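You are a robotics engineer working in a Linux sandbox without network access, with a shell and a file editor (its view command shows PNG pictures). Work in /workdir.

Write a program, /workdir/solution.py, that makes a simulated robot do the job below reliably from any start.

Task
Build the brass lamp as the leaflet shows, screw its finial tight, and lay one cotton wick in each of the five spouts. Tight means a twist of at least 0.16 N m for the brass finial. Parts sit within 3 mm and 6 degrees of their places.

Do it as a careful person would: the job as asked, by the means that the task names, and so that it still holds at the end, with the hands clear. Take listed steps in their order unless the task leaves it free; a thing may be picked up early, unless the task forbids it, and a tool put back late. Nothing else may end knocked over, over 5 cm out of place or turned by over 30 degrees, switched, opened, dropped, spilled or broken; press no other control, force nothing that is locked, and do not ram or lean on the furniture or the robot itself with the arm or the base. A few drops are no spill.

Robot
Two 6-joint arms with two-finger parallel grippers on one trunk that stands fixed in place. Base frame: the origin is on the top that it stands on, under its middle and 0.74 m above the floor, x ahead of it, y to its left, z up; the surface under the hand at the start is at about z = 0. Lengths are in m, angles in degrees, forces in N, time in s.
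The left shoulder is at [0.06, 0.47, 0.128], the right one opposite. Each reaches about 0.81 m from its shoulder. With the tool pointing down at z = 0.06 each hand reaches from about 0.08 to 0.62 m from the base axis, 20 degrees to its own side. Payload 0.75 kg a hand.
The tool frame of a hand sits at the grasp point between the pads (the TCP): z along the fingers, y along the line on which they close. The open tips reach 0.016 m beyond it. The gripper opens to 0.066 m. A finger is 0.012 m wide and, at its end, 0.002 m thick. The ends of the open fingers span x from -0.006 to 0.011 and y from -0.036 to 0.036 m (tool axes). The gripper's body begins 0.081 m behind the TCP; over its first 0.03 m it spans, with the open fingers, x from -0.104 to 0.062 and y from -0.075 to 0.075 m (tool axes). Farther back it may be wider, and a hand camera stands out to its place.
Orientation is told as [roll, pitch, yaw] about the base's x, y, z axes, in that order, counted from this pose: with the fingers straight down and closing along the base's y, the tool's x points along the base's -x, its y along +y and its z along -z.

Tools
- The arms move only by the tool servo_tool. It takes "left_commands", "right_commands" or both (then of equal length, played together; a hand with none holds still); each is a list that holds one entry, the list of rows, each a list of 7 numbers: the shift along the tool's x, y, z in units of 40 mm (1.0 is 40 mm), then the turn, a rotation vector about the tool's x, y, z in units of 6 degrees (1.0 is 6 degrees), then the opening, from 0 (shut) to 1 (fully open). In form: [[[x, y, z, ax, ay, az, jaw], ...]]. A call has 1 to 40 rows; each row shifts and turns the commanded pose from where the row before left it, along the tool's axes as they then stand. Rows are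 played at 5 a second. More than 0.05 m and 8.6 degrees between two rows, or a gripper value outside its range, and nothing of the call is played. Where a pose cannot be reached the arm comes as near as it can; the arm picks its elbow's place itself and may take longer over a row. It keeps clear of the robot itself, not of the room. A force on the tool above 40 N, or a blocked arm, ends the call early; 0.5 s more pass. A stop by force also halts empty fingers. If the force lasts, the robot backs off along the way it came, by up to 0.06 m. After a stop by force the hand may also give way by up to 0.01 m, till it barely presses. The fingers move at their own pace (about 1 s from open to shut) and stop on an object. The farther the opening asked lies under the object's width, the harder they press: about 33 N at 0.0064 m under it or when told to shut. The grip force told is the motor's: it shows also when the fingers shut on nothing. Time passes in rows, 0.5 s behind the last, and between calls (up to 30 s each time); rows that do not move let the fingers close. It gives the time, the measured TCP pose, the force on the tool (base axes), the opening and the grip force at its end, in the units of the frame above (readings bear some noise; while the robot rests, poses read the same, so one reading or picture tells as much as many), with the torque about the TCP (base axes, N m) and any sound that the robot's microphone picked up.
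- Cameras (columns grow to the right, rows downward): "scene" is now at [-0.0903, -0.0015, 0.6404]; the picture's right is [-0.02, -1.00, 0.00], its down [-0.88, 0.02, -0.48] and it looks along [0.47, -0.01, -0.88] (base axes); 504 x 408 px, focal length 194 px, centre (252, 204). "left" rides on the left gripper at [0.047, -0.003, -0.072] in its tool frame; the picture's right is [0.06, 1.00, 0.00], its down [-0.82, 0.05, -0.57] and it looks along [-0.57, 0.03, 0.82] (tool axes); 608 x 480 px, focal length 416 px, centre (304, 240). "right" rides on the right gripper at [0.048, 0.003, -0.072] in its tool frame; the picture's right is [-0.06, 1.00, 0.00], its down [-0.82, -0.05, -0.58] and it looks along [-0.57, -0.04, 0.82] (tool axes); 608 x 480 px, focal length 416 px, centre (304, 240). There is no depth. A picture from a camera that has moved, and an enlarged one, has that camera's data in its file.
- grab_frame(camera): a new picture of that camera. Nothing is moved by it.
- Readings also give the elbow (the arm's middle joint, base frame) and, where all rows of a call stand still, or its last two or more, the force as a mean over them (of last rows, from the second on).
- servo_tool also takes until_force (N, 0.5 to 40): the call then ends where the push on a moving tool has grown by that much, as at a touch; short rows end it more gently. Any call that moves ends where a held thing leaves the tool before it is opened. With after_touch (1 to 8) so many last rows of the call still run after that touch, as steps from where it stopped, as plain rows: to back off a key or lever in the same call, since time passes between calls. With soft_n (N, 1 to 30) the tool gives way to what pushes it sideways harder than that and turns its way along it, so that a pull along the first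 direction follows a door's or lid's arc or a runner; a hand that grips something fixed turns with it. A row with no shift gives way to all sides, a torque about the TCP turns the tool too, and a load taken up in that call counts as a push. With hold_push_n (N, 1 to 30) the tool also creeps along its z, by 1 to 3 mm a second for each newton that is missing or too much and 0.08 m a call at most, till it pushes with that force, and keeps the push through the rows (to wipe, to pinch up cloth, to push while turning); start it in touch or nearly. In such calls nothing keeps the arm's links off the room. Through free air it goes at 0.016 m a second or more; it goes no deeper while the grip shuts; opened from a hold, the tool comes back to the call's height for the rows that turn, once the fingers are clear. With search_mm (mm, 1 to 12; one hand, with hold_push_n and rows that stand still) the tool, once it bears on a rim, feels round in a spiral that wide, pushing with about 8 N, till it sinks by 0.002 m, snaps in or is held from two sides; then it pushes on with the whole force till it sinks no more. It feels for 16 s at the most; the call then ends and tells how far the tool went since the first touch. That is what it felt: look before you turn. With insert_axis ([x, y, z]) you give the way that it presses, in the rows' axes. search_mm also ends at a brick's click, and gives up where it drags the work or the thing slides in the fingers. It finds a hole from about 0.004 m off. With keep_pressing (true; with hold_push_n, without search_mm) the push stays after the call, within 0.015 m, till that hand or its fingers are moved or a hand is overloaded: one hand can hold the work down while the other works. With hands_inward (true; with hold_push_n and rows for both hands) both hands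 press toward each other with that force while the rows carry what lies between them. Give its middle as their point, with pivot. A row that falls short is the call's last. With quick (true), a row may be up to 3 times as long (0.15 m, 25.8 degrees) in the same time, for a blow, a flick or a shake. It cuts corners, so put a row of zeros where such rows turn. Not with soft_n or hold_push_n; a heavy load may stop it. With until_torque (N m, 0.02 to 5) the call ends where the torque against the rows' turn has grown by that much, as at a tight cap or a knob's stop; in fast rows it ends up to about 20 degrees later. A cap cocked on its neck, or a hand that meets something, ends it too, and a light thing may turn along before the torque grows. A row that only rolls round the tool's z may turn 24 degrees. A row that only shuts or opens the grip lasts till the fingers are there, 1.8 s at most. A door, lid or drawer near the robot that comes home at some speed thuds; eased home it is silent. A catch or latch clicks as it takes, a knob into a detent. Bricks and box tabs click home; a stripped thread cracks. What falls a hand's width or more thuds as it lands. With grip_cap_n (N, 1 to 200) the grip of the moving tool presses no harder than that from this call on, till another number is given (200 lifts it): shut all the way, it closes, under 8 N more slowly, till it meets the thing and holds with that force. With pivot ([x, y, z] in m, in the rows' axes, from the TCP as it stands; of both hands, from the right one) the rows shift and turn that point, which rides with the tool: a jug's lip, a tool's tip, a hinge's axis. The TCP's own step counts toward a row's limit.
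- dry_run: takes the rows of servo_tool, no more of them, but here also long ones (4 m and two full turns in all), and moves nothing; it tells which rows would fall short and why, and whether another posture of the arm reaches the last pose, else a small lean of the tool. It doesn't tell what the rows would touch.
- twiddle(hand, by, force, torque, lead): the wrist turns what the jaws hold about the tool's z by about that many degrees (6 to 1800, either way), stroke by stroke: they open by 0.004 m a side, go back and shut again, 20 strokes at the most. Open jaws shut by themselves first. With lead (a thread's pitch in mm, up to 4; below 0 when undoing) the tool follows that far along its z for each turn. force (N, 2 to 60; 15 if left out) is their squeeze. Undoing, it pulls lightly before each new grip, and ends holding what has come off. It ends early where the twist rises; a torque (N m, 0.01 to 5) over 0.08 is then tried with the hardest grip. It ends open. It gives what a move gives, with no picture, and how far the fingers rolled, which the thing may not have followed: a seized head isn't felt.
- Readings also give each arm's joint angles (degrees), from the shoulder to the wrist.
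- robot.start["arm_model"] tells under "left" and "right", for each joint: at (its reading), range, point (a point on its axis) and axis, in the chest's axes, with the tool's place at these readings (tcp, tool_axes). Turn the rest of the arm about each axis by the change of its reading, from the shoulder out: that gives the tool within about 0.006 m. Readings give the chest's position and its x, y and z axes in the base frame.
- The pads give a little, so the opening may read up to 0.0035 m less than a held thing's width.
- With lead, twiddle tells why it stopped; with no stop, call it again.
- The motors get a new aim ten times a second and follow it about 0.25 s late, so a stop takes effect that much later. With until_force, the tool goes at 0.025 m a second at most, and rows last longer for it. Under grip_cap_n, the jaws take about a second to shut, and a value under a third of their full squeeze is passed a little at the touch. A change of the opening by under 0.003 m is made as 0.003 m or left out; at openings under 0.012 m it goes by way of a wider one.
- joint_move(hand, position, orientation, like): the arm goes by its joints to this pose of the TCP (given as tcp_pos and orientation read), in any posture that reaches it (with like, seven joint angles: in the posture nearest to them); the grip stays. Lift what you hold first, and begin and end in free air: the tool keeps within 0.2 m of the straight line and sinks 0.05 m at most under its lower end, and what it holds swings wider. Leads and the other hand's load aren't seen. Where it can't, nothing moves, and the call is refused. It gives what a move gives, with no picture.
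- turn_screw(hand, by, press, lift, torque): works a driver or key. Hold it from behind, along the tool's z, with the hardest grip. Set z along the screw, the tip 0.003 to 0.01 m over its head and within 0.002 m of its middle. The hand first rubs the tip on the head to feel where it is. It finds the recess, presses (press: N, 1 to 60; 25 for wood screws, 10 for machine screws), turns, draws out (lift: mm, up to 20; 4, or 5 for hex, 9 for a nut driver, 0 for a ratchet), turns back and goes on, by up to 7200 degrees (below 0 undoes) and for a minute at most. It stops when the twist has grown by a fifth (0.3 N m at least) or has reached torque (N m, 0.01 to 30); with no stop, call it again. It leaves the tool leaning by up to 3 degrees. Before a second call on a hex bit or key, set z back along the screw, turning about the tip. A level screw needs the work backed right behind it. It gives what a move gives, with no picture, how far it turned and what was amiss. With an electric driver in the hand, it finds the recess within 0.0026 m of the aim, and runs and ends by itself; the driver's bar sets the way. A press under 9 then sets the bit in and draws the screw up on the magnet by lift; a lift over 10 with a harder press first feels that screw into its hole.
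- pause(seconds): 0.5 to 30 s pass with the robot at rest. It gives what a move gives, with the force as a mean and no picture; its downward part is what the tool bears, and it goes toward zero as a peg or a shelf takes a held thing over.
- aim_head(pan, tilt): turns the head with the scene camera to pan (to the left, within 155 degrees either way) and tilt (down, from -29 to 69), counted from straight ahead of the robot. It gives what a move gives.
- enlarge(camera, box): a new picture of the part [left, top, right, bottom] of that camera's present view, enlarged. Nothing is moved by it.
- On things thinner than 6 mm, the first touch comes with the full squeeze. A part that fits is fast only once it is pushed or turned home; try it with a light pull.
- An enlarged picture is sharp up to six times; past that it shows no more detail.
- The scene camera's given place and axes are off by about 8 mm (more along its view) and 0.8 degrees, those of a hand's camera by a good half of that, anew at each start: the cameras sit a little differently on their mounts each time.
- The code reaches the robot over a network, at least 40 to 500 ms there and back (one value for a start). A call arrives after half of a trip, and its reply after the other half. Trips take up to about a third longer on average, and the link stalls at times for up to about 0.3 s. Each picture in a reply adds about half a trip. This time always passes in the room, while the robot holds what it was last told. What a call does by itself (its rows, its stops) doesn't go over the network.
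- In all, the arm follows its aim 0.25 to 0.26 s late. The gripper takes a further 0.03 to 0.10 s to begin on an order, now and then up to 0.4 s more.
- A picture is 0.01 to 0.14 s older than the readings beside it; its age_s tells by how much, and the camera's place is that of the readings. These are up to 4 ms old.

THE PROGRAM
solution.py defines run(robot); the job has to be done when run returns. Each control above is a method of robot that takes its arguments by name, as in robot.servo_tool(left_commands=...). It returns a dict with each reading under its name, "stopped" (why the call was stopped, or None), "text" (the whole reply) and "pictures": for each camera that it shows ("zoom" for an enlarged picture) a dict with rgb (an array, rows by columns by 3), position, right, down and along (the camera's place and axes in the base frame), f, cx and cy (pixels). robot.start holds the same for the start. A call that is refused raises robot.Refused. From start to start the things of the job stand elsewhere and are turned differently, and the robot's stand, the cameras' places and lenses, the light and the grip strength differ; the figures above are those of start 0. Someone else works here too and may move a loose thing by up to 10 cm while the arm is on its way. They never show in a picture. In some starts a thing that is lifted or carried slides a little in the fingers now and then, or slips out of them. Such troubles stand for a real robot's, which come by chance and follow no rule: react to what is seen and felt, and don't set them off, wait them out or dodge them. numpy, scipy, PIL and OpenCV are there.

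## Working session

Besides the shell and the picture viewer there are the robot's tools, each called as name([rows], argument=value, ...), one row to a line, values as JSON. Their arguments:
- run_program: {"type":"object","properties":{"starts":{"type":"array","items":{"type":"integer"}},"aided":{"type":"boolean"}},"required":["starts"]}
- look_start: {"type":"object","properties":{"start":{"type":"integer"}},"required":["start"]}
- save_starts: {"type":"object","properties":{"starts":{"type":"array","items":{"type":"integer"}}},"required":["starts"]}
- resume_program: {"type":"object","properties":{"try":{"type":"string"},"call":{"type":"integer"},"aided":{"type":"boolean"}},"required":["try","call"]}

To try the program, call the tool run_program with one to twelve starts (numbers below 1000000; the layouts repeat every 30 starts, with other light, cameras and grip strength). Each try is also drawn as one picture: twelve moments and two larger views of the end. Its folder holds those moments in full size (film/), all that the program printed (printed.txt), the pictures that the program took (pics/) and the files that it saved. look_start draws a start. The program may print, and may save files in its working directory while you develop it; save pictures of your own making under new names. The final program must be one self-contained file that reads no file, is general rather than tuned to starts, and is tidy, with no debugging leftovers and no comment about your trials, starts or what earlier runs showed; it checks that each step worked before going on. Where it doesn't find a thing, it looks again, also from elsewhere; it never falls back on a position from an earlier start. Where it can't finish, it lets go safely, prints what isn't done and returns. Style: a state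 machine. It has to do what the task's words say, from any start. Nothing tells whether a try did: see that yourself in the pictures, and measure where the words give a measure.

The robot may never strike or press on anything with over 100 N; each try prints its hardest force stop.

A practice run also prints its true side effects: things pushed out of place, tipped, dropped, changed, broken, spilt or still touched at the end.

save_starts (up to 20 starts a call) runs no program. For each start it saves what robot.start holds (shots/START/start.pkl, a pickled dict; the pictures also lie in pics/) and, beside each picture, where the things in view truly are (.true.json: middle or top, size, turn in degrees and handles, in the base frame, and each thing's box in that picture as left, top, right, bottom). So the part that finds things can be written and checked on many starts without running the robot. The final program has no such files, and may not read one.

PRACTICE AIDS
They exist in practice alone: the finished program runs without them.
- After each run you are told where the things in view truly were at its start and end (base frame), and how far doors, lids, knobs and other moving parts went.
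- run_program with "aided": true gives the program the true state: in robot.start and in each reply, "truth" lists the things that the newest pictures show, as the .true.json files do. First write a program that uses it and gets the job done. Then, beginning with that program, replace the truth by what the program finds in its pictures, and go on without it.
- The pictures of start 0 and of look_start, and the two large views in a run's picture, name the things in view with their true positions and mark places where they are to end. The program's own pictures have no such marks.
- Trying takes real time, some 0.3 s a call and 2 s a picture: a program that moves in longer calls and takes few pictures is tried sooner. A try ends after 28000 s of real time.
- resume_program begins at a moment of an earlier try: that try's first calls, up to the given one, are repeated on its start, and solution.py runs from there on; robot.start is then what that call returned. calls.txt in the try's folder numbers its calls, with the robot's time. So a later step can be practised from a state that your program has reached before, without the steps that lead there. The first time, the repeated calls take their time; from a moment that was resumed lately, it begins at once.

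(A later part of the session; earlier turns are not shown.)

```bash
cd /workdir; cat src/i_job.py
```

```text
# ---------------------------------------------------------------------------- the job

class Estimate:
    """The uncertainty of a level offset or lean that is seen from one side at a time."""

    def __init__(self, doubt, noise):
        self.covariance, self.noise = np.diag([doubt, doubt, 0]) ** 2, noise

    def correction(self, aside, surprise):
        """What to add, when the value along aside was seen to be greater than thought by surprise."""
        gain = self.covariance @ aside / (aside @ self.covariance @ aside + self.noise ** 2)
        self.covariance = self.covariance - np.outer(gain, aside) @ self.covariance
        return gain * surprise

    def age(self):
        self.covariance = self.covariance + np.diag([1, 1, 0]) * (2 * self.noise) ** 2

    def worst(self):
        """The direction in which it is least known, and the doubt that way."""
        values, vectors = np.linalg.eigh(self.covariance)
        return vectors[:, 2] * np.sign(vectors[:, 2] @ heading(1.0)), math.sqrt(values[2])


class Job(Rig):
    """The state machine. Each state does one step, checks it and returns the next state."""
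    PATIENCE = 4
    HOVER = 5 * MM
    SEARCH = np.array([0, 1.2, -1.2, 0, 2.2, -2.2, 0.6, -0.6, 3.2, -3.2]) * MM

    def __init__(self, robot):
        super().__init__(robot)
        self.plan = self.placing = self.stroke = self.offset = self.lean = self.missing = None
        self.setbacks, self.detours, self.turned, self.tight = 0, 0, 0.0, False

    def run(self, state):
        while state:
            snap(self, state.__name__)  # dev
            try:
                state = state()
            except (Setback, self.robot.Refused) as setback:
                print("Setback:", setback)
                self.setbacks += 1
                state = self.recover if self.setbacks < self.PATIENCE else None

    def note_progress(self):
        self.setbacks = self.detours = 0
        for arm in self.arms.values():
            arm.shunned.clear()

    # -------- getting to know the room

    def orient(self):
        """Finds the board and takes the hands out of the head camera's view."""
        self.world = World(self.find_board())
        for arm in self.arms.values():
            inward = unit(flat(arm.linkage.shoulder - arm.pose.p))
            arm.jump(arm.joints(arm.pose.shifted(0.025 * UP + 0.04 * inward)))
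            self.park(arm)
        self.world = World(self.find_board())
        return self.survey

    def survey(self):
        """Finds the foot and all loose parts from the head."""
        world = self.world
        for arm in self.arms.values():
            self.park(arm)
        pictures = [self.look("scene", world.board.at([-0.03, y, BOARD_TOP]), 0.17) for y in (0, 0.18, -0.18)]
        self.find_foot(pictures[0])
        world.loose = []
        for shapes in ([DISH], [shape for shape in SEATS if shape is not DISH]):
            world.loose += recognise(pictures, [shape for shape in shapes if not world.placed(shape)], world,
                                     [world.foot] + world.built + world.loose)
        for picture in pictures:
            self.note_wicks(picture)
        wicks = [part.middle for part in world.loose if part.shape is WICK]
        if world.rails is None and wicks:
            world.rails = flat(world.on_board(np.median(wicks, 0)))
        for part in [world.foot] + world.loose:  # dev
            log("  ", part.shape.name, part.middle / MM, angle_between(part.pose.axis, UP) / DEG, part.score)  # dev
        return self.calibrate_arms

    def find_foot(self, picture):
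        world = self.world
        if world.foot:
            screen = np.vstack([moved_balls(part.pose, part.shape.balls()) for part in world.built]
                               or np.zeros((1, 4)))
            prior = spread(np.array([10, 10, 0.3]) * MM, 0.2 * DEG)
            fit = fit_part(FOOT, picture, world.foot.pose, prior, 12 * MM, screen)
            log("foot again", fit.support, fit.count, (fit.pose.p - world.foot.pose.p) / MM)  # dev
            if fit.support > 0.55:
                return world.move_lamp(fit.pose.p)
        found = recognise([picture], [FOOT], world)
        if not found:
            raise Setback("the lamp's foot isn't in sight")
        world.move_lamp(found[0].pose.p)

    def note_wicks(self, picture):
        for wick in find_wicks(picture, self.world):
            if all(norm(wick.middle - part.middle) > 0.008 for part in self.world.loose):
                self.world.loose.append(wick)

    def calibrate_arms(self):
        for arm in self.arms.values():
            if not arm.calibrated:
                self.calibrate(arm)
                self.park(arm)
        self.room = 0.02
        return self.choose

    def search(self):
        """Looks for the missing part with the hands' cameras, all over the work area."""
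        world, shape = self.world, self.missing
        for arm in self.arms.values():
            for x, y in ((0.05, 0.18), (-0.1, 0.2), (-0.16, 0.05), (0.1, 0.03), (0, 0.34)):
                goal = plan_view(world, arm, world.board.at([x, y * arm.side, 0]), (-25, -10), (0.26, 0.32))
                if goal is None:
                    continue
                arm.jaw = FULL_OPENING
                self.travel(arm, goal)
                picture = self.look(arm.name)
                if shape is WICK:
                    self.note_wicks(picture)
                else:
                    world.loose += recognise([picture], [shape], world, [world.foot] + world.built + world.loose)
                if any(part.shape is shape for part in world.loose):
                    return self.choose
            self.park(arm)
        self.setbacks += self.PATIENCE // 2
        raise Setback(f"the {shape.name} is nowhere to be seen")

    # -------- choosing the next step

    def choose(self):
        """Finds the leaflet's next step and plans it."""
        world = self.world
        shape = next((shape for shape in SEATS if not world.placed(shape)), WICK)
        if shape is WICK and not self.tight:
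            return self.reach_finial
        if shape is WICK and not world.empty_seats():
            return self.inspect
        parts = sorted((part for part in world.loose if part.shape is shape), key=lambda part: -part.middle[1])
        if not parts:
            self.missing = shape
            return self.search
        ways = {WICK: self.wick_ways, FINIAL: self.finial_ways}.get(shape, self.piece_ways)
        for self.plan, self.placing in ways(*parts):
            if self.plan:
                log("plan", shape.name, self.placing.__name__, self.plan.arm.name, self.plan.cost, "tilt", angle_between(self.plan.grip.axis, -UP) / DEG, "goal", (self.plan.goal.p - world.rod(SEATS.get(shape, 0))) / MM, np.degrees(self.plan.arm.joints(self.plan.part.pose @ self.plan.grip)).round(), np.degrees(self.plan.arm.joints(self.plan.goal @ self.plan.grip)).round())  # dev
                return self.pick
        raise Setback(f"neither hand can take the {shape.name}")

    def piece_ways(self, part):
        """Straight to the rod, or else first to a place from which that can be done."""
        arms = self.arms.values()
        yield plan_threading(self.world, arms, part), self.thread
        yield plan_standing(self.world, arms, part), self.set_down
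        yield plan_laying(self.world, arms, part), self.set_down

    def finial_ways(self, part):
        arms = self.arms.values()
        strokes = plan_strokes(self.world, arms, [part])
        for self.stroke in strokes[:4]:
            yield plan_screwing(self.world, self.stroke, part), self.start_finial
        for stroke in strokes[:1]:
            yield plan_standing(self.world, arms, part, stroke.arm), self.set_down
            yield plan_laying(self.world, arms, part, stroke.arm), self.set_down

    def wick_ways(self, *wicks):
        """The spout farthest from the right arm gets the wick nearest to the left arm."""
        arms = self.arms.values()
        seat = max(self.world.empty_seats(),
                   key=lambda seat: norm(seat.at(WICK.middle) - self.arms["right"].linkage.shoulder))
        for wick in wicks:
            yield plan_wick(self.world, arms, wick, seat), self.lay_wick
        taker = min(arms, key=lambda arm: norm(seat.at(WICK.middle) - arm.linkage.shoulder))
        for wick in wicks:
            yield plan_laying(self.world, arms, wick, taker), self.set_down

    # -------- taking and putting

    def pick(self):
        """Has a last look at the part from close by, grips it and lifts it."""
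        plan, world = self.plan, self.world
        arm, part, shape = plan.arm, plan.part, plan.part.shape
        arm.jaw = min(plan.width + PICKING_PLAY, FULL_OPENING)
        self.travel(arm, arm.joints(backed_off(part.pose @ plan.grip)))
        part.pose = self.look_closely(arm, part)
        grasp = part.pose @ plan.grip
        arm.glide(backed_off(grasp, 0.012), still=1)
        arm.settle(grasp, 1.2 * MM)
        log("at grasp", (arm.pose.at(FINGERTIP) - grasp.at(FINGERTIP)) / MM)  # dev
        arm.set_jaw(0.0)
        log("closed", arm.width / MM, plan.width / MM, arm.reply[arm.name + "_grip_force"])  # dev
        world.loose.remove(part)
        arm.held = Part(shape, arm.pose.inverse() @ part.pose)
        self.check_grip(arm)
        arm.glide(arm.pose.shifted(0.04 * UP))
        self.check_grip(arm)
        self.look_at_load(arm)
        return self.placing

    def look_closely(self, arm, part):
        """The pose of a loose part as this hand's camera finds it."""
        shape = part.shape
        picture = self.look(arm.name, part.middle, max(shape.radius, shape.height / 2) + 0.015)
        if shape is WICK:
            for wick in find_wicks(picture, self.world):
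                log("close look", (wick.middle - part.middle) / MM, angle_between(wick.pose.axis, part.pose.axis) / DEG)  # dev
                axis = wick.pose.axis * np.sign(wick.pose.axis @ part.pose.axis)
                if norm(wick.middle - part.middle) < 0.01 and angle_between(axis, part.pose.axis) < 15 * DEG:
                    return Pose(wick.middle - axis * WICK.height / 2, swing(part.pose.axis, axis) @ part.pose.R)
        else:
            seen = fit_resting(shape, picture, part.pose, self.world, 5 * MM)
            log("close look", seen.score, seen.pose.minus(part.pose)[:3] / MM, seen.pose.minus(part.pose)[3:] / DEG)  # dev
            if seen.score > 0.62:
                return seen.pose
        raise Setback(f"the {shape.name} is no longer where it was")

    def check_grip(self, arm):
        if not 0.8 * self.plan.width - 2.5 * MM < arm.width < self.plan.width + 5 * MM:
            raise Setback(f"the {arm.held.shape.name} isn't in the fingers as it should be")

    def look_at_load(self, arm):
        """Finds how the held part sits in the fingers now."""
        shape = arm.held.shape
        picture = self.look(arm.name, arm.load_pose.at(shape.middle), max(shape.radius, shape.height / 2) + 0.015)
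        fits = [fit_part(shape, picture, arm.load_pose, spread(search * MM, 2 * search * DEG), 1.5 * search * MM,
                         self.hand_screen(arm)) for search in (2, 6)]
        fit = fits[fits[1].support > fits[0].support + 0.08]
        twist = fit.pose.minus(arm.load_pose)  # dev
        log("in hand", "%.2f %.2f" % (fits[0].support, fits[1].support), fit.count, twist[:3] @ arm.pose.R / MM, twist[3:] @ arm.pose.R / DEG, arm.width / MM)  # dev
        keep(picture=picture, shape=shape.name, pose=arm.load_pose, fit=fit.pose, screen=self.hand_screen(arm), kind="load")  # dev
        if fit.support > 0.35 and shape is not WICK:
            arm.held.pose = arm.pose.inverse() @ fit.pose

    def carry(self, arm, tool):
        self.travel(arm, arm.joints(tool), 0.03)
        self.check_grip(arm)
        self.look_at_load(arm)

    def let_go(self, arm):
        shape = arm.held.shape
        arm.set_jaw(min(self.plan.width + shape.play, FULL_OPENING), 2)
        arm.held = None
        self.draw_back(arm, shape.withdrawal)

    def draw_back(self, arm, distance):
        """Draws the fingers back by that distance, or as far as the arm can."""
        path = arm.joints(backed_off(arm.pose, distance * np.linspace(0.1, 1, 10)[:, None]))
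        path = path[np.cumprod(arm.linkage.allows(path)) > 0]
        if len(path):
            arm.follow(arm.timed(path, 0.015))

    def set_down(self):
        """Puts the held part on the board."""
        plan, world, arm = self.plan, self.world, self.plan.arm
        shape = arm.held.shape
        self.carry(arm, (plan.goal @ plan.grip).shifted(0.04 * UP))
        now = arm.load_pose
        goal = Pose(plan.goal.p, swing(now.axis, plan.goal.axis) @ now.R)
        tool = goal @ arm.held.pose.inverse()
        arm.glide(tool.shifted(0.006 * UP), still=1)
        arm.glide(tool.shifted(-1.5 * MM * UP), 0.003, still=1, learning=False)
        self.let_go(arm)
        world.loose.append(Part(shape, goal))
        self.detours += 1
        if self.detours > 3:
            raise Setback(f"the {shape.name} is still awkward to take")
        return self.choose

    # -------- the pieces on the rod

    def over_rod(self, arm, height, aside=0.0):
        """The tool's pose that has the held part upright on the rod's line, its foot at that height."""
        now = arm.load_pose
        place = Pose(self.world.rod(height) + arm.bias + aside, swing(now.axis, UP) @ now.R)
        return place @ arm.held.pose.inverse()

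    def take_watch(self, arm, tools, wanted):
        """Moves the other hand to where it sees the held part and the rod's tip."""
        watcher, held = self.other(arm), arm.held
        balls = [arm_balls(arm, arm.joints(tool), min(arm.width + held.shape.play, FULL_OPENING), held)
                 for tool in [arm.pose] + tools]
        slopes = (8, 16) if self.world.placed(DISH) else (-7, 0) if held.shape is DISH else (-7, 0, 8)
        goal = plan_watching(self.world, watcher, slopes, arm.load_pose.apply(held.shape.rings(12).reshape(-1, 3)),
                             np.vstack(balls), self.hand_screen(arm), wanted)
        watcher.jaw = FULL_OPENING
        self.travel(watcher, goal)

    def sight_load(self, arm, watcher):
        """Corrects the rod's place and the held part's lean by one camera's view of both."""
        world, shape = self.world, arm.held.shape
        lowest = max(ROD_TOP - 0.035, SEATS[shape] + (13 if shape is SLEEVE else 1) * MM)
        highest = arm.load_pose.p[2] + min(shape.height, 0.045)
        picture = self.look(watcher.name, world.rod((lowest + highest) / 2),
                            max((highest - lowest) / 2, shape.radius * 0.9) + 0.008)
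        pose, rod, screen = arm.load_pose, world.rod(0) + watcher.bias, self.hand_screen(*{arm, watcher})
        fit = fit_part(shape, picture, pose.shifted(watcher.bias - arm.bias), spread(2.5 * MM, 4 * DEG), 5 * MM,
                       screen)
        eye = fit.pose.inverse().at(picture.pose.p)
< truncated lines 301-306 >
...t=fit.pose, rod=rod, screen=screen, kind="sight")  # dev
        if fit.support > 0.3 and fit.count > 20 and strength > 0.05:
            arm.bias = arm.bias - self.offset.correction(aside, miss - (pose.p - world.rod(0) - arm.bias) @ aside)
            if watcher is not arm:
                watcher.bias = watcher.bias + offset * aside
                axis = pose.axis + self.lean.correction(aside, (fit.pose.axis - pose.axis) @ aside)
                arm.held.pose = arm.pose.inverse() @ Pose(pose.p, swing(pose.axis, axis) @ pose.R)

    def present(self, arm, later):
        """Holds the part just over the rod, lined up from two sides; later are tool poses to keep free."""
        goal = self.plan.goal @ self.plan.grip
        self.carry(arm, goal.shifted((ROD_TOP + 0.02 - self.plan.goal.p[2]) * UP + arm.bias))
        self.offset, self.lean = Estimate(3 * MM, 0.25 * MM), Estimate(2 * DEG, 0.4 * DEG)
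        arm.glide(self.over_rod(arm, ROD_TOP + 0.011), 0.006, still=2)
        if arm.held.shape is not DISH and norm(flat(arm.calibration.camera(arm.q).p - arm.load_pose.p)) > 0.022:
            self.sight_load(arm, arm)
        for _ in range(4):
            direction, doubt = self.offset.worst()
            if doubt < 0.75 * MM:
                break
            self.take_watch(arm, later, direction * (np.trace(self.offset.covariance) < 1.9 * doubt ** 2))
            self.sight_load(arm, self.other(arm))
        if self.offset.worst()[1] > 2.5 * MM:
            raise Setback(f"the {arm.held.shape.name} and the rod aren't seen well enough")
        log("aligned", arm.bias / MM, self.offset.worst(), "lean", arm.load_pose.axis[:2] / DEG)  # dev
        arm.glide(self.over_rod(arm, ROD_TOP + self.HOVER), 0.004, still=2)

    def feel_down(self, arm, lowest):
        """Lowers the part in short steps; where it catches, lifts it and tries a little aside."""
        shape, height, catches = arm.held.shape, ROD_TOP + self.HOVER, 0
        aside = entry = np.zeros(3)
        while height > lowest:
            through = height < ROD_TOP - THREAD_LENGTH - shape.floor - 2 * MM
            height = max(lowest, height - (0.05 if through else 0.0115))
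            arm.glide(self.over_rod(arm, height, aside), 0.008 if through else 0.003, still=1, learning=through)
            self.check_grip(arm)
            reached = arm.load_pose.p[2]
            log("  down to %.1f" % ((height - ROD_TOP) / MM), (arm.load_pose.p - self.world.rod(height) - arm.bias) / MM, aside[:2] / MM, arm.reply[arm.name + "_contact_force"])  # dev
            if reached < max(height + 2.5 * MM, lowest + 4 * MM):
                continue
            if catches == len(self.SEARCH):
                raise Setback(f"the {shape.name} doesn't go down the rod")
            if reached > ROD_TOP - 4 * MM:
                self.offset.age()
                self.sight_load(arm, self.other(arm))
                aside = entry = self.SEARCH[catches] * self.offset.worst()[0]
            else:
                aside = entry + 0.8 * MM * heading(2.4 * catches)
            catches += 1
            height = reached + self.HOVER
            arm.glide(self.over_rod(arm, height, aside), 0.004, still=1, learning=False)

    def thread(self):
        """Lowers the held piece over the rod to its seat."""
        plan, world, arm = self.plan, self.world, self.plan.arm
        shape, low = arm.held.shape, plan.goal @ plan.grip
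        self.present(arm, [low, backed_off(low)])
        self.feel_down(arm, plan.goal.p[2])
        axes = arm.load_pose.R
        part = Part(shape, Pose(world.rod(SEATS[shape]), swing(axes[:, 2], UP) @ axes))
        world.built.append(part)
        self.let_go(arm)
        picture = self.look(arm.name, part.middle, shape.radius + 0.02)
        fit = fit_part(shape, picture, part.pose.shifted(arm.bias), spread(np.array([1, 1, 3]) * MM, 1 * DEG),
                       4 * MM, self.hand_screen(arm))
        log("seated", fit.support, (fit.pose.p - part.pose.p - arm.bias) / MM)  # dev
        keep(picture=picture, shape=shape.name, pose=part.pose, fit=fit.pose, screen=self.hand_screen(arm), kind="seated")  # dev
        self.note_progress()
        return self.choose

    # -------- the finial

    def about_rod(self, arm, tool, angles):
        centre = Pose(self.world.rod(0) + arm.bias, np.eye(3))
        return centre @ Pose.upright(np.zeros(3), angles) @ centre.inverse() @ tool

    def swing_round(self, arm, tool, end, step=None, **options):
        """Swings the hand about the rod, till it is that angle from the given tool pose."""
        start = wrap(math.atan2(*arm.pose.R[1::-1, 1]) - math.atan2(*tool.R[1::-1, 1]))
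        count = math.ceil(abs(end - start) / (step or self.stroke.step) + 1)
        pace = np.minimum(np.minimum(np.arange(count) + 0.5, count - np.arange(count) - 0.5), 1)
        angles = start + (end - start) * np.cumsum(pace) / pace.sum()
        arm.follow(arm.joints(self.about_rod(arm, tool, angles)), quick=True, **options)

    def tell(self, arm, text):  # dev
        log("  ", text, ((arm.load_pose.p if arm.held else arm.pose.at(FINGERTIP)) - self.world.rod(ROD_TOP) - arm.bias) / MM, arm.reply[arm.name + "_contact_force"], arm.reply[arm.name + "_moment"], "w %.1f" % (arm.width / MM), true_of(arm.reply, "finial"), true_of(arm.reply, "foot"))  # dev
  # dev
    def start_finial(self):
        """Sets the finial on the rod's tip and turns it till the thread holds it."""
        world, arm, half = self.world, self.plan.arm, self.stroke.half
        sweep = self.about_rod(arm, self.plan.goal @ self.plan.grip, np.linspace(-half, half, 9))
        self.present(arm, [sweep[k] for k in range(9)])
        for aside in self.SEARCH * 0.6:
            pressed = self.over_rod(arm, ROD_TOP - 4 * MM, aside * self.offset.worst()[0])
            arm.glide(pressed, 0.003, still=1, learning=False)
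            self.tell(arm, "pressed")  # dev
            self.look(self.other(arm).name, world.rod(ROD_TOP), 0.025)  # dev
            self.swing_round(arm, pressed, half, learning=False)
            self.tell(arm, "turned back")  # dev
            self.look(self.other(arm).name, world.rod(ROD_TOP), 0.025)  # dev
            self.swing_round(arm, pressed, -half, learning=False)
            self.tell(arm, "turned on")  # dev
            self.look(self.other(arm).name, world.rod(ROD_TOP), 0.025)  # dev
            seated = arm.pose
            arm.glide(seated.shifted(4 * MM * UP), 0.002, still=1, learning=False)
            self.tell(arm, "pulled")  # dev
            self.look(self.other(arm).name, world.rod(ROD_TOP), 0.025)  # dev
            self.check_grip(arm)
            if arm.pose.p[2] < seated.p[2] + 1.8 * MM:
                break
            self.swing_round(arm, pressed.shifted((4 * MM + self.HOVER) * UP), 0, still=1)
            self.offset.age()
            self.sight_load(arm, self.other(arm))
        else:
            raise Setback("the finial doesn't take the thread")
        arm.glide(seated, 0.003, learning=False)
        world.built.append(Part(FINIAL, Pose.upright(world.rod(ROD_TOP - PITCH))))
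        arm.set_jaw(2 * FINIAL.radius + FINIAL.play, 2)
        arm.held, self.turned = None, 0.0
        self.note_progress()
        self.look(self.other(arm).name, world.rod(ROD_TOP), 0.025)  # dev
        self.tell(arm, "let go")  # dev
        return self.screw

    def reach_finial(self):
        """Brings an open hand round the finial that sits on the rod."""
        world, finial = self.world, self.world.placed(FINIAL)
        for self.stroke in plan_strokes(world, self.arms.values(), [finial]):
            arm = self.stroke.arm
            self.park(self.other(arm))
            arm.jaw = FULL_OPENING
            self.travel(arm, arm.joints(self.stroke.tool(finial.pose.p + arm.bias)), 0.02)
            arm.set_jaw(2 * FINIAL.radius + FINIAL.play)
            return self.screw
        raise Setback("neither hand can turn the finial")

    def sight_finial(self, arm):
        """Corrects the rod's place and the finial's height by this hand's view of the finial."""
        finial = self.world.placed(FINIAL)
        picture = self.look(arm.name, finial.middle + arm.bias, 0.04)
        pose = finial.pose.shifted(arm.bias)
        fit = fit_part(FINIAL, picture, pose, spread(np.array([1.5, 1.5, 0.7]) * MM, 0.3 * DEG), 3 * MM,
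                       self.hand_screen(arm))
        log("  finial seen", fit.support, fit.count, (fit.pose.p - pose.p) / MM, "z %.1f" % (finial.pose.p[2] / MM), arm.bias / MM)  # dev
        keep(picture=picture, shape=FINIAL.name, pose=pose, fit=fit.pose, screen=self.hand_screen(arm), kind="finial")  # dev
        if fit.support > 0.3:
            arm.bias = arm.bias + 0.5 * flat(fit.pose.p - pose.p)

    def screw(self):
        """One stroke: the open fingers swing back, shut on the finial and turn it on."""
        world, stroke = self.world, self.stroke
        arm, finial = stroke.arm, world.placed(FINIAL)
        self.sight_finial(arm)
        tool = stroke.tool(finial.pose.p + arm.bias)
        self.swing_round(arm, tool, stroke.half, still=1)
        arm.set_jaw(0.0)
        self.tell(arm, "closed")  # dev
        if abs(arm.width - 2 * FINIAL.radius) > 4 * MM:
            raise Setback("the finial isn't between the fingers")
        try:
            self.swing_round(arm, tool, -stroke.half, learning=False, until_torque=0.25)
        except Stopped:
            self.tell(arm, "stopped")  # dev
            log(arm.reply["stopped"], "|", arm.reply["text"])  # dev
            arm.read(self.robot.pause(seconds=0.5))  # dev
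            self.tell(arm, "paused")  # dev
            self.tight = self.turned > 9 * 2 * math.pi
        now = wrap(math.atan2(*arm.pose.R[1::-1, 1]) - math.atan2(*tool.R[1::-1, 1]))
        self.turned += stroke.half - now
        self.tell(arm, "turned %.0f" % (self.turned / DEG))  # dev
        finial.pose = Pose.upright(world.rod(max(ROD_TOP - PITCH * (1 + self.turned / 2 / math.pi), SEATS[FINIAL])))
        arm.set_jaw(2 * FINIAL.radius + FINIAL.play, 2)
        if not arm.tracked:
            arm.jump(arm.q)
        if self.turned > 14 * 2 * math.pi:  # dev
            self.tight = True  # dev
        if not self.tight:
            return self.screw
        arm.jaw = FULL_OPENING
        self.swing_round(arm, tool, 0)
        if not world.placed(DISH):  # dev
            return None  # dev
        self.find_dish()
        return self.choose

    # -------- the wicks

    def lay_wick(self):
        """Lines the held wick up with its spout as the hand's camera sees it, and lays it in."""
        plan, world, arm = self.plan, self.world, self.plan.arm
        dish = world.placed(DISH)
        seat, seen = dish.pose.inverse() @ plan.goal, dish.pose.shifted(arm.bias)
        self.carry(arm, (plan.goal @ plan.grip).shifted(0.02 * UP + arm.bias))
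        for height in (0.009, 0.0):
            picture = self.look(arm.name)
            screen = np.vstack([self.hand_screen(arm), moved_balls(Pose.upright(world.rod(SEATS[FINIAL])), FINIAL.balls())])
            fit = fit_part(DISH, picture, seen, spread(np.array([3, 3, 1.5]) * MM, np.array([0.7, 0.7, 4]) * DEG),
                           4 * MM, screen)
            log("dish", fit.support, fit.count, fit.pose.minus(seen)[:3] / MM, fit.pose.minus(seen)[3:] / DEG)  # dev
            keep(picture=picture, shape=DISH.name, pose=seen, fit=fit.pose, screen=screen, kind="dish", wick=arm.load_pose)  # dev
            if fit.support < 0.3:
                raise Setback("the dish isn't seen well enough")
            seen = fit.pose
            tool = (seen @ seat @ arm.held.pose.inverse()).shifted(height * UP)
            if height:
                arm.settle(tool, 1 * MM)
            else:
                arm.glide(tool, 0.003, still=1, learning=False)
            log("wick at", (seen @ seat).inverse().at(arm.load_pose.at(WICK.middle)) / MM, (arm.pose.at(FINGERTIP) - tool.at(FINGERTIP)) / MM, arm.reply[arm.name + "_contact_force"])  # dev
        self.look(arm.name)  # dev
        world.built.append(Part(WICK, dish.pose @ seat))
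        self.let_go(arm)
        picture = self.look(arm.name)  # dev
        keep(picture=picture, shape=WICK.name, pose=seen @ seat, fit=seen, screen=self.hand_screen(arm), kind="laid")  # dev
        self.note_progress()
        return self.choose

    def find_dish(self):
        """Finds from the head how the dish is turned on the rod."""
        world, dish = self.world, self.world.placed(DISH)
        for arm in self.arms.values():
            self.park(arm)
        picture = self.look("scene", dish.middle + 0.015 * UP, 0.085)
        prior = spread(np.array([3, 3, 2]) * MM, np.array([0.7, 0.7, 5]) * DEG)
        fits = [fit_part(DISH, picture, dish.pose @ Pose.upright(np.zeros(3), yaw * DEG), prior, 4 * MM)
                for yaw in range(-36, 36, 6)]
        fit = max(fits, key=lambda fit: fit.support)
        log("dish from the head", np.array([f.support for f in fits]), fit.pose.minus(dish.pose)[:3] / MM, fit.pose.minus(dish.pose)[3:] / DEG)  # dev
        keep(picture=picture, shape=DISH.name, pose=dish.pose, fit=fit.pose, kind="headdish")  # dev
        dish.pose = Pose(dish.pose.p, swing(fit.pose.axis, UP) @ fit.pose.R)
        return picture, fit.pose

    def inspect(self):
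        self.find_dish()
        return None

    # -------- setbacks

    def recover(self):
        """Gets the hands empty and clear, and starts again from a new look."""
        for arm in self.arms.values():
            arm.read(self.robot.pause(seconds=0.5))
            if arm.held and arm.width < 2 * MM:
                arm.held = None
            if not arm.tracked:
                arm.jump(arm.q)
            if arm.held:
                return self.put_back
            if arm.width < 0.025:
                arm.set_jaw(0.025, 2)
            if self.world and self.world.gaps(arm_balls(arm, arm.q, arm.width)).min() < 0.015:
                self.draw_back(arm, 0.04)
        return self.survey

    def put_back(self):
        """Takes the held part off the rod and back to where it came from."""
        plan, world, arm = self.plan, self.world, self.plan.arm
        foot = arm.load_pose.p
        if norm(flat(foot - world.rod(0))) < 0.015 and foot[2] < ROD_TOP + 0.02:
            arm.glide(arm.pose.shifted((ROD_TOP + 0.02 - foot[2]) * UP), 0.006)
        arm.shunned.append(arm.joints(plan.goal @ plan.grip))
        plan.goal = plan.part.pose
        if norm(arm.load_pose.p - plan.goal.p) < 0.05:
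            arm.glide(plan.goal @ plan.grip, 0.005, learning=False)
            self.let_go(arm)
        else:
            arm.held.pose = plan.grip.inverse()
            self.travel(arm, arm.joints((plan.goal @ plan.grip).shifted(0.04 * UP)), 0.03)
            arm.glide(plan.goal @ plan.grip, 0.005, learning=False)
            self.let_go(arm)
        return self.survey


def run(robot):
    job = Job(robot)
    job.run(job.orient)
```

```bash
cd /workdir; ls -la --time-style=full-iso runs/015_start*/ | grep -E 'runs|printed|rec.pkl|film.png|calls'; for s in 0 11 2 4 13 7 1 18; do echo $s $(wc -l < runs/015_start$s/calls.txt) $(tail -1 runs/015_start$s/calls.txt | cut -c1-100) pics $(ls runs/015_start$s/pics | grep -c png); done; nproc; free -g; ls /tmp
```

```text
runs/015_start0/:
-rw-r--r--  1 agent agent    3793 1970-01-01 00:00:00.000000000 +0000 calls.txt
-rw-r--r--  1 agent agent 1172620 1970-01-01 00:00:00.000000000 +0000 film.png
-rw-r--r--  1 agent agent   12891 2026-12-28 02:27:09.998561913 +0000 printed.txt
-rw-r--r--  1 agent agent 3895076 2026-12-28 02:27:10.022561912 +0000 rec.pkl
runs/015_start1/:
-rw-r--r--  1 agent agent   17044 1970-01-01 00:00:00.000000000 +0000 calls.txt
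-rw-r--r--  1 agent agent 1231142 1970-01-01 00:00:00.000000000 +0000 film.png
-rw-r--r--  1 agent agent  113640 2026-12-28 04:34:50.802426531 +0000 printed.txt
-rw-r--r--  1 agent agent 8719896 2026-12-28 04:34:50.862217872 +0000 rec.pkl
runs/015_start11/:
-rw-r--r--  1 agent agent    6164 1970-01-01 00:00:00.000000000 +0000 calls.txt
-rw-r--r--  1 agent agent 1154899 1970-01-01 00:00:00.000000000 +0000 film.png
-rw-r--r--  1 agent agent   24213 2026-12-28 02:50:35.578498790 +0000 printed.txt
-rw-r--r--  1 agent agent 4909616 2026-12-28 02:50:35.638498787 +0000 rec.pkl
runs/015_start13/:
-rw-r--r--  1 agent agent    9171 1970-01-01 00:00:00.000000000 +0000 calls.txt
-rw-r--r--  1 agent agent 1164104 1970-01-01 00:00:00.000000000 +0000 film.png
-rw-r--r--  1 agent agent   23881 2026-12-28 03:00:05.754473184 +0000 printed.txt
-rw-r--r--  1 agent agent 6026628 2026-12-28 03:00:05.798473182 +0000 rec.pkl
runs/015_start18/:
-rw-r--r--  1 agent agent    56182 1970-01-01 00:00:00.000000000 +0000 calls.txt
-rw-r--r--  1 agent agent  1135027 1970-01-01 00:00:00.000000000 +0000 film.png
-rw-r--r--  1 agent agent   577036 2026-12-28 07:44:33.997706668 +0000 printed.txt
-rw-r--r--  1 agent agent 22265561 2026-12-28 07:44:34.293706655 +0000 rec.pkl
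runs/015_start2/:
-rw-r--r--  1 agent agent    7094 1970-01-01 00:00:00.000000000 +0000 calls.txt
-rw-r--r--  1 agent agent 1145481 1970-01-01 00:00:00.000000000 +0000 film.png
-rw-r--r--  1 agent agent   27004 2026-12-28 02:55:41.322485059 +0000 printed.txt
-rw-r--r--  1 agent agent 5337596 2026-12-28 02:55:41.354485058 +0000 rec.pkl
runs/015_start4/:
-rw-r--r--  1 agent agent   14461 1970-01-01 00:00:00.000000000 +0000 calls.txt
-rw-r--r--  1 agent agent 1142202 1970-01-01 00:00:00.000000000 +0000 film.png
-rw-r--r--  1 agent agent   44596 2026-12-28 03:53:53.410328234 +0000 printed.txt
-rw-r--r--  1 agent agent 7865537 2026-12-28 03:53:53.462328231 +0000 rec.pkl
runs/015_start7/:
-rw-r--r--  1 agent agent    28422 1970-01-01 00:00:00.000000000 +0000 calls.txt
-rw-r--r--  1 agent agent  1165803 1970-01-01 00:00:00.000000000 +0000 film.png
-rw-r--r--  1 agent agent   201921 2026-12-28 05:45:43.282026901 +0000 printed.txt
-rw-r--r--  1 agent agent 12927453 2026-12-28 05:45:43.398026896 +0000 rec.pkl
0 176 176 401.1 s servo_tool pics 54
11 283 283 571.5 s servo_tool pics 79
2 324 324 651.3 s servo_tool pics 84
4 651 651 1248.2 s enlarge pics 190
13 419 419 876.5 s servo_tool pics 115
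7 1249 1249 2125.3 s enlarge pics 269
1 765 765 1495.5 s servo_tool pics 171
18 2420 2420 3139.9 s grab_frame pics 415
2
               total        used        free      shared  buff/cache   available
Mem:               3           0           3           0           0           3
Swap:              0           0           0
all_1000.py
bash_jobs.1000
bash_tool_ac88b258-00d9-474b-996d-be3ed1e3dc3a
chk.py
e1.py
m0.txt
m11.txt
mk.py
mock
src_v1
src_v2
```

```bash
cd /workdir; sed -n 298,308p src/i_job.py; cat src/c_arm.py
```

```text
        fit = fit_part(shape, picture, pose.shifted(watcher.bias - arm.bias), spread(2.5 * MM, 4 * DEG), 5 * MM,
                       screen)
        eye = fit.pose.inverse().at(picture.pose.p)
        covered = shape.radius * max(eye[2] - ROD_TOP + fit.pose.p[2], 0) / norm(eye[:2])
        aside, offset, strength = rod_offset(
            picture, rod, (lowest, min(ROD_TOP - 2 * MM, fit.pose.p[2] - covered - MM)), 5 * MM, screen)
        miss = (fit.pose.p - rod) @ aside - offset
        log("  sight", watcher.name, "sup %.2f n %d" % (fit.support, fit.count), "rod %.2f %.3f" % (offset / MM, strength), "miss %.2f (model %.2f) lean %.1f (%.1f)" % (miss / MM, (pose.p - world.rod(0) - arm.bias) @ aside / MM, fit.pose.axis @ aside / DEG, pose.axis @ aside / DEG), "dz %.1f" % ((fit.pose.p - pose.p)[2] / MM), aside[:2])  # dev
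        keep(picture=picture, shape=shape.name, pose=pose, fit=fit.pose, rod=rod, screen=screen, kind="sight")  # dev
        if fit.support > 0.3 and fit.count > 20 and strength > 0.05:
            arm.bias = arm.bias - self.offset.correction(aside, miss - (pose.p - world.rod(0) - arm.bias) @ aside)
# ---------------------------------------------------------------------------- the arms

FULL_OPENING = 0.066
FINGERTIP = np.array([3.1, 0, 16]) * MM
# Corners of a finger as the hand camera sees it, in tool axes with y from the pad outward.
FINGER = np.array([[15.9, 17.6, -20], [8.4, 0.9, 17.3], [7.5, 0.1, 15.9], [-1.3, 0.1, 16],
                   [-13.7, 3.5, -20]]) * MM


class Linkage:
    """An arm's nominal kinematics. Joints: waist, shoulder, elbow, forearm, wrist, hand."""

    def __init__(self, model, chest):
        joints = [0, 1, 3, 4, 5, 6]
        at = np.radians(model["at"])[joints]
        points = np.array(model["point"])[joints] + chest
        axes = np.array(model["axis"])[joints]
        self.shoulder, elbow, wrist = points[1], points[2], points[4]
        self.lengths = norm(np.diff([self.shoulder, elbow, wrist, model["tcp"] + chest], axis=0))
        self.signs = np.sign([axes[0] @ UP, 1, 1, axes[3] @ (wrist - elbow), 1,
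                              axes[5] @ model["tool_axes"][2]])
        upper = elbow - self.shoulder
        self.crank = math.atan2(upper @ heading(at[0] * self.signs[0]), upper[2]) - at[1]
        self.limits = np.sort(np.radians(model["range"])[joints] * self.signs[:, None], 1)
        self.limits[2] = self.crank + 4 * DEG, min(159 * DEG, self.limits[2, 1])
        self.limits[4, 0] = 7 * DEG

    def chain(self, q):
        """The elbow, the wrist, the tool's pose and the forearm's and wrist's axes."""
        waist = turn(UP, q[..., 0])
        elbow = self.shoulder + self.lengths[0] * (waist @ turn(Y, q[..., 1] + self.crank))[..., 2]
        forearm = waist @ turn(Y, q[..., 1] + q[..., 2]) @ turn(UP, q[..., 3])
        wrist = elbow + self.lengths[1] * forearm[..., 2]
        R = forearm @ turn(Y, q[..., 4]) @ turn(UP, q[..., 5])
        return elbow, wrist, Pose(wrist + self.lengths[2] * R[..., 2], R), forearm

    def forward(self, q):
        return self.chain(q)[2]

    def inverse(self, pose):
        """Joint angles with the elbow up; not a number where the pose is out of reach."""
        a, b, c = self.lengths
        reach = pose.p - c * pose.axis - self.shoulder
        waist = np.arctan2(reach[..., 1], reach[..., 0])
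        span = np.where(norm(reach) < a + b + 1 * MM, np.minimum(norm(reach), a + b - 1e-9), np.nan)
        lean = np.arctan2(norm(reach[..., :2]), reach[..., 2])
        with np.errstate(invalid="ignore"):
            upper = lean - np.arccos((a * a + span * span - b * b) / (2 * a * span))
            fore = lean + np.arccos((b * b + span * span - a * a) / (2 * b * span))
        R = turn(Y, -fore) @ turn(UP, -waist) @ pose.R
        shoulder = upper - self.crank
        return np.stack([waist, shoulder, fore - shoulder, np.arctan2(R[..., 1, 2], R[..., 0, 2]),
                         np.arccos(np.clip(R[..., 2, 2], -1, 1)),
                         np.arctan2(R[..., 2, 1], -R[..., 2, 0])], -1)

    def allows(self, q, margin=1 * DEG):
        """Within the joints' ranges, and clear of folding up and of a straight elbow or wrist."""
        return np.all((q > self.limits[:, 0] + margin) & (q < self.limits[:, 1] - margin), -1)

    def weight_torques(self, q, load):
        """The torque of the links' weight and a load (kg) about each joint."""
        elbow, wrist, tool, forearm = self.chain(q)
        lumps = ((elbow, 0.8), (wrist, 0.95), (tool.p, 0.33 + load))
        side = heading(q[..., 0] + math.pi / 2)
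        joints = ((self.shoulder, side), (elbow, side), (wrist, forearm[..., 2]),
                  (wrist, forearm[..., 1]))
        torques = np.zeros(np.shape(q))
        for joint, (point, axis) in enumerate(joints, 1):
            for place, mass in lumps:
                if joint == 1 or place is not elbow:
                    torques[..., joint] += np.sum(np.cross(place - point, -9.8 * mass * UP) * axis, -1)
        return torques


class Calibration:
    """Joint offsets and the true places of an arm's base and camera, from sightings."""
    DOUBT = np.concatenate([np.array([1.0, 0.5, 0.5, 2.5, 2.0, 1.2]) * DEG,
                            [0.012, 0.012, 0.0015], np.array([0.35, 0.35, 1.0]) * DEG,
                            [0.005, 0.004, 0.005], np.array([0.5, 0.5, 0.7]) * DEG])

    def __init__(self, linkage, mount):
        self.linkage, self.told_mount = linkage, mount
        self.sightings, self.finger_sightings = [], []
        self.set(np.zeros(18))

    def set(self, values):
        self.values, self.offsets = values, values[:6]
        pivot = Pose(self.linkage.shoulder, np.eye(3))
        self.base = pivot.nudged(values[6:12]) @ pivot.inverse()
        self.mount = self.told_mount.nudged(values[12:])

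    def tool(self, q):
        return self.base @ self.linkage.forward(q + self.offsets)

    def joints(self, pose):
        return self.linkage.inverse(self.base.inverse() @ pose) - self.offsets

    def camera(self, q):
        return self.tool(q) @ self.mount

    @staticmethod
    def sighting(picture, fit):
        """The camera pose that a fit found, and weights for departures from it."""
        values, vectors = np.linalg.eigh(fit.information + np.eye(6))
        root = np.sqrt(np.maximum(values, 1))
        pose = corrected_camera(picture, fit)
        return pose.p, pose.R, root[:, None] * vectors.T, vectors.T @ fit.pull / root

    def add_board(self, q, picture, fit):
        self.sightings.append((q, *self.sighting(picture, fit)))

    def add_fingers(self, picture, fit):
        self.finger_sightings.append(self.sighting(picture, fit))

    def solve(self):
        """Refits the values; returns each board sighting's misfit in standard deviations."""
        boards = [np.array(column) for column in zip(*self.sightings)]
        fingers = [np.array(column) for column in zip(*self.finger_sightings)]

        def misfit(camera, p, R, weights, pull):
            return (weights @ camera.minus(Pose(p, R))[..., None])[..., 0] + pull

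        def residuals(scaled):
            self.set(scaled * self.DOUBT)
            parts = [scaled]
            if fingers:
                parts.append(misfit(self.mount, *fingers).ravel() / math.sqrt(len(fingers[0])))
            if boards:
                parts.append(misfit(self.camera(boards[0]), *boards[1:]).ravel())
            return np.concatenate(parts)

        result = least_squares(residuals, self.values / self.DOUBT, loss="soft_l1", f_scale=2,
                               max_nfev=25, ftol=1e-4)
        self.set(result.x * self.DOUBT)
        return norm(misfit(self.camera(boards[0]), *boards[1:])) if boards else np.zeros(0)


def finger_outline(picture, tool, width):
    eye = tool.inverse().at(picture.pose.p)
    for side in (-1, 1):
        corners = (FINGER + [0, width / 2, 0]) * [1, side, 1]
        for a, b, outward in ((0, 1, X + side * Y), (2, 3, UP - side * Y), (3, 4, -X - side * Y)):
            along = corners[b] - corners[a]
            points = corners[a] + np.outer(np.linspace(0.12, 0.88, 6 if a == 2 else 14), along)
            yield tool.apply(points), sight_normals(eye, points, along, outward) @ tool.R.T, finger_edge


class Arm:
    """One arm, driven joint by joint so that sag and friction can be allowed for.

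    A joint rests anywhere in a band about its command. The band's two ends are predicted
    from the weight on the joint and corrected by where the joint is found to stop.
    """
    SAG = np.array([0, 0.24, 0.2, 0, 0, 0]) * DEG
    DRAG = np.array([0, 0.22, 0.2, 0, 0, 0]) * DEG
    STICK = np.array([0.15, 0.2, 0.15, 0.05, 0.3, 0.1]) * DEG

    def __init__(self, robot, name):
        self.robot, self.name = robot, name
        start = robot.start
        self.linkage = Linkage(start["arm_model"][name], np.array(start["chest position"]))
        self.side = np.sign(self.linkage.shoulder[1])
        self.held, self.learnt = None, np.zeros((2, 6))
        self.calibrated = self.parking = False
        self.bias = np.zeros(3)  # where this arm finds the rod, less where the head sees it
        self.shunned = []  # postures that have given trouble
        self.read(start)
        self.jaw = self.width
        self.lose_track()
        self.calibration = Calibration(
            self.linkage, self.told.inverse() @ Picture(start["pictures"][name]).told)

    def read(self, reply):
        roll, pitch, yaw = np.radians(reply[self.name + "_orientation"])
        self.told = Pose(np.array(reply[self.name + "_tcp_pos"], float),
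                         turn(UP, yaw) @ turn(Y, pitch) @ turn(X, roll) @ FINGERS_DOWN)
        self.q = self.linkage.inverse(self.told)
        self.width = reply[self.name + "_width"]
        self.reply = reply

    @property
    def pose(self):
        return self.calibration.tool(self.q)

    @property
    def load_pose(self):
        return self.pose @ self.held.pose

    def joints(self, pose):
        return self.calibration.joints(pose)

    def band(self, q):
        """Joint angle minus command for a joint that last moved up, and down."""
        torque = self.linkage.weight_torques(q, self.held.shape.mass if self.held else 0.0)
        friction = self.STICK + self.DRAG * np.abs(torque)
        return (self.SAG * torque - friction + self.learnt[0],
                self.SAG * torque + friction + self.learnt[1])

    def lose_track(self):
        """Guesses the command after a call that has changed it in its own way."""
        self.command, self.tracked = self.q - np.mean(self.band(self.q), 0), False

    def jump(self, q):
        """Goes there by joint_move, after which the command is known exactly."""
        self.command = q - np.mean(self.band(q), 0)
        goal = self.linkage.forward(self.command)
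        R = goal.R @ FINGERS_DOWN
        angles = math.atan2(R[2, 1], R[2, 2]), -math.asin(R[2, 0]), math.atan2(R[1, 0], R[0, 0])
        self.read(self.robot.joint_move(
            hand=self.name, position=goal.p.tolist(), orientation=np.degrees(angles).tolist(),
            like=np.degrees(np.insert(q * self.linkage.signs, 2, 0)).tolist()))
        self.tracked = True

    def commands_for(self, path):
        """Joint commands that lead the joints from where they are along this path."""
        low, high = self.band(path)
        lag, before, commands = self.q - self.command, self.q, []
        for q, up, down in zip(path, low, high):
            moving = ramp(np.abs(q - before), 0.01 * DEG, 0.04 * DEG)
            lag = lag + moving * (np.where(q > before, up, down) - lag)
            commands.append(q - lag)
            before = q
        return np.array(commands)

    def rows_for(self, commands, quick):
        """servo_tool rows for these commands."""
        commands = np.vstack([self.command, commands])
        while True:
            poses = self.linkage.forward(commands)
            steps = poses[:-1].inverse() @ poses[1:]
            spins = rotation_vector(steps.R)
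            long = np.nonzero((norm(steps.p) > 0.049) | (norm(spins) > (25 if quick else 8.5) * DEG))[0]
            if len(long) == 0:
                break
            commands = np.insert(commands, long + 1, (commands[long] + commands[long + 1]) / 2, 0)
        jaw = np.full((len(spins), 1), np.clip(self.jaw / FULL_OPENING, 0, 1))
        return np.hstack([steps.p / 0.04, spins / (6 * DEG), jaw])

    def learn(self, before, path):
        """Notes where in the band the joints that were last told to move have come to rest."""
        steps = np.diff(np.vstack([before, path]), axis=0)
        clear = np.abs(steps) > 0.04 * DEG
        last = len(steps) - 1 - np.argmax(clear[::-1], 0)
        way = np.sign(steps[last, np.arange(6)]) * clear.any(0)
        moved = np.abs(self.q - before) > 0.1 * DEG
        for end, edge in enumerate(self.band(self.q)):
            miss = np.clip(self.q - self.command - edge, -1.5 * DEG, 1.5 * DEG)
            self.learnt[end] += 0.5 * miss * ((way == 1 - 2 * end) & (moved | (miss * way < 0)))

    def timed(self, waypoints, speed=0.04):
        """One set of joint angles per row along the waypoints, easing in and out."""
        corners = np.vstack([self.q, waypoints])
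        shares = np.linspace(0, 1, 9)[1:, None, None]
        dense = corners[:-1] + shares * np.diff(corners, axis=0)
        dense = np.vstack([self.q, dense.swapaxes(0, 1).reshape(-1, 6)])
        poses = self.linkage.forward(dense)
        steps = poses[1:].minus(poses[:-1])
        rows = np.maximum(norm(steps[:, :3]) / speed, norm(steps[:, 3:]) / (7 * DEG))
        rows = np.maximum(rows, np.abs(np.diff(dense, axis=0)).max(1) / (10 * DEG))
        done = np.concatenate([[0], np.cumsum(rows + 1e-9)])
        count = math.ceil(done[-1] + (1.2 if speed * done[-1] > 0.012 else 0))
        pace = np.minimum(np.minimum(np.arange(count) + 0.7, count - np.arange(count) - 0.55), 1.4)
        marks = np.cumsum(pace) / pace.sum() * done[-1]
        return np.column_stack([np.interp(marks, done, column) for column in dense.T])

    def send(self, rows, **options):
        reply = self.robot.servo_tool(**{self.name + "_commands": [np.asarray(rows).tolist()]}, **options)
        self.read(reply)
        if reply["stopped"]:
            self.lose_track()
            raise Stopped(f"the {self.name} arm was stopped: {reply['stopped']}")

    def follow(self, path, still=0, learning=True, **options):
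        """Plays one set of joint angles per row, then some rows that stand still."""
        if not self.linkage.allows(path, 0).all() or np.abs(np.diff(path, axis=0)).max(initial=0) > 1:
            raise Setback(f"the {self.name} arm can't follow that path")
        before, commands = self.q, self.commands_for(path)
        rows = self.rows_for(np.vstack([commands] + [commands[-1]] * still), options.get("quick"))
        for first in range(0, len(rows), 40):
            self.send(rows[first:first + 40], **options)
        self.command = commands[-1]
        keep(kind="move", arm=self.name, before=before, path=path, q=self.q, command=self.command, learnt=self.learnt.copy(), held=self.held and self.held.shape.name, still=still, learning=learning, force=self.reply[self.name + "_contact_force"])  # dev
        if learning:
            self.learn(before, path)

    def line(self, start, goal):
        """Joint angles along a straight line of the tool."""
        twist = goal.minus(start)
        count = 1 + int(max(norm(twist[:3]) / 0.008, norm(twist[3:]) / (4 * DEG)))
        twists = np.outer(np.arange(1, count + 1) / count, twist)
        path = self.joints(start.nudged(twists))
        if not self.linkage.allows(path).all():
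            raise Setback(f"the {self.name} arm can't go straight there")
        return path

    def glide(self, goal, speed=0.012, still=0, learning=True):
        """Moves the tool straight to the goal; speed is the distance per row."""
        self.follow(self.timed(self.line(self.pose, goal), speed), still, learning)

    def settle(self, goal, tolerance, point=FINGERTIP):
        """Glides there and corrects until the given point of the tool is that close."""
        for _ in range(3):
            self.glide(goal, speed=0.008, still=2)
            if norm(self.pose.at(point) - goal.at(point)) < tolerance:
                break

    def set_jaw(self, width, rows=1, **options):
        self.jaw = width
        self.send([[0.0] * 6 + [float(np.clip(width / FULL_OPENING, 0, 1))]] * rows, **options)
```

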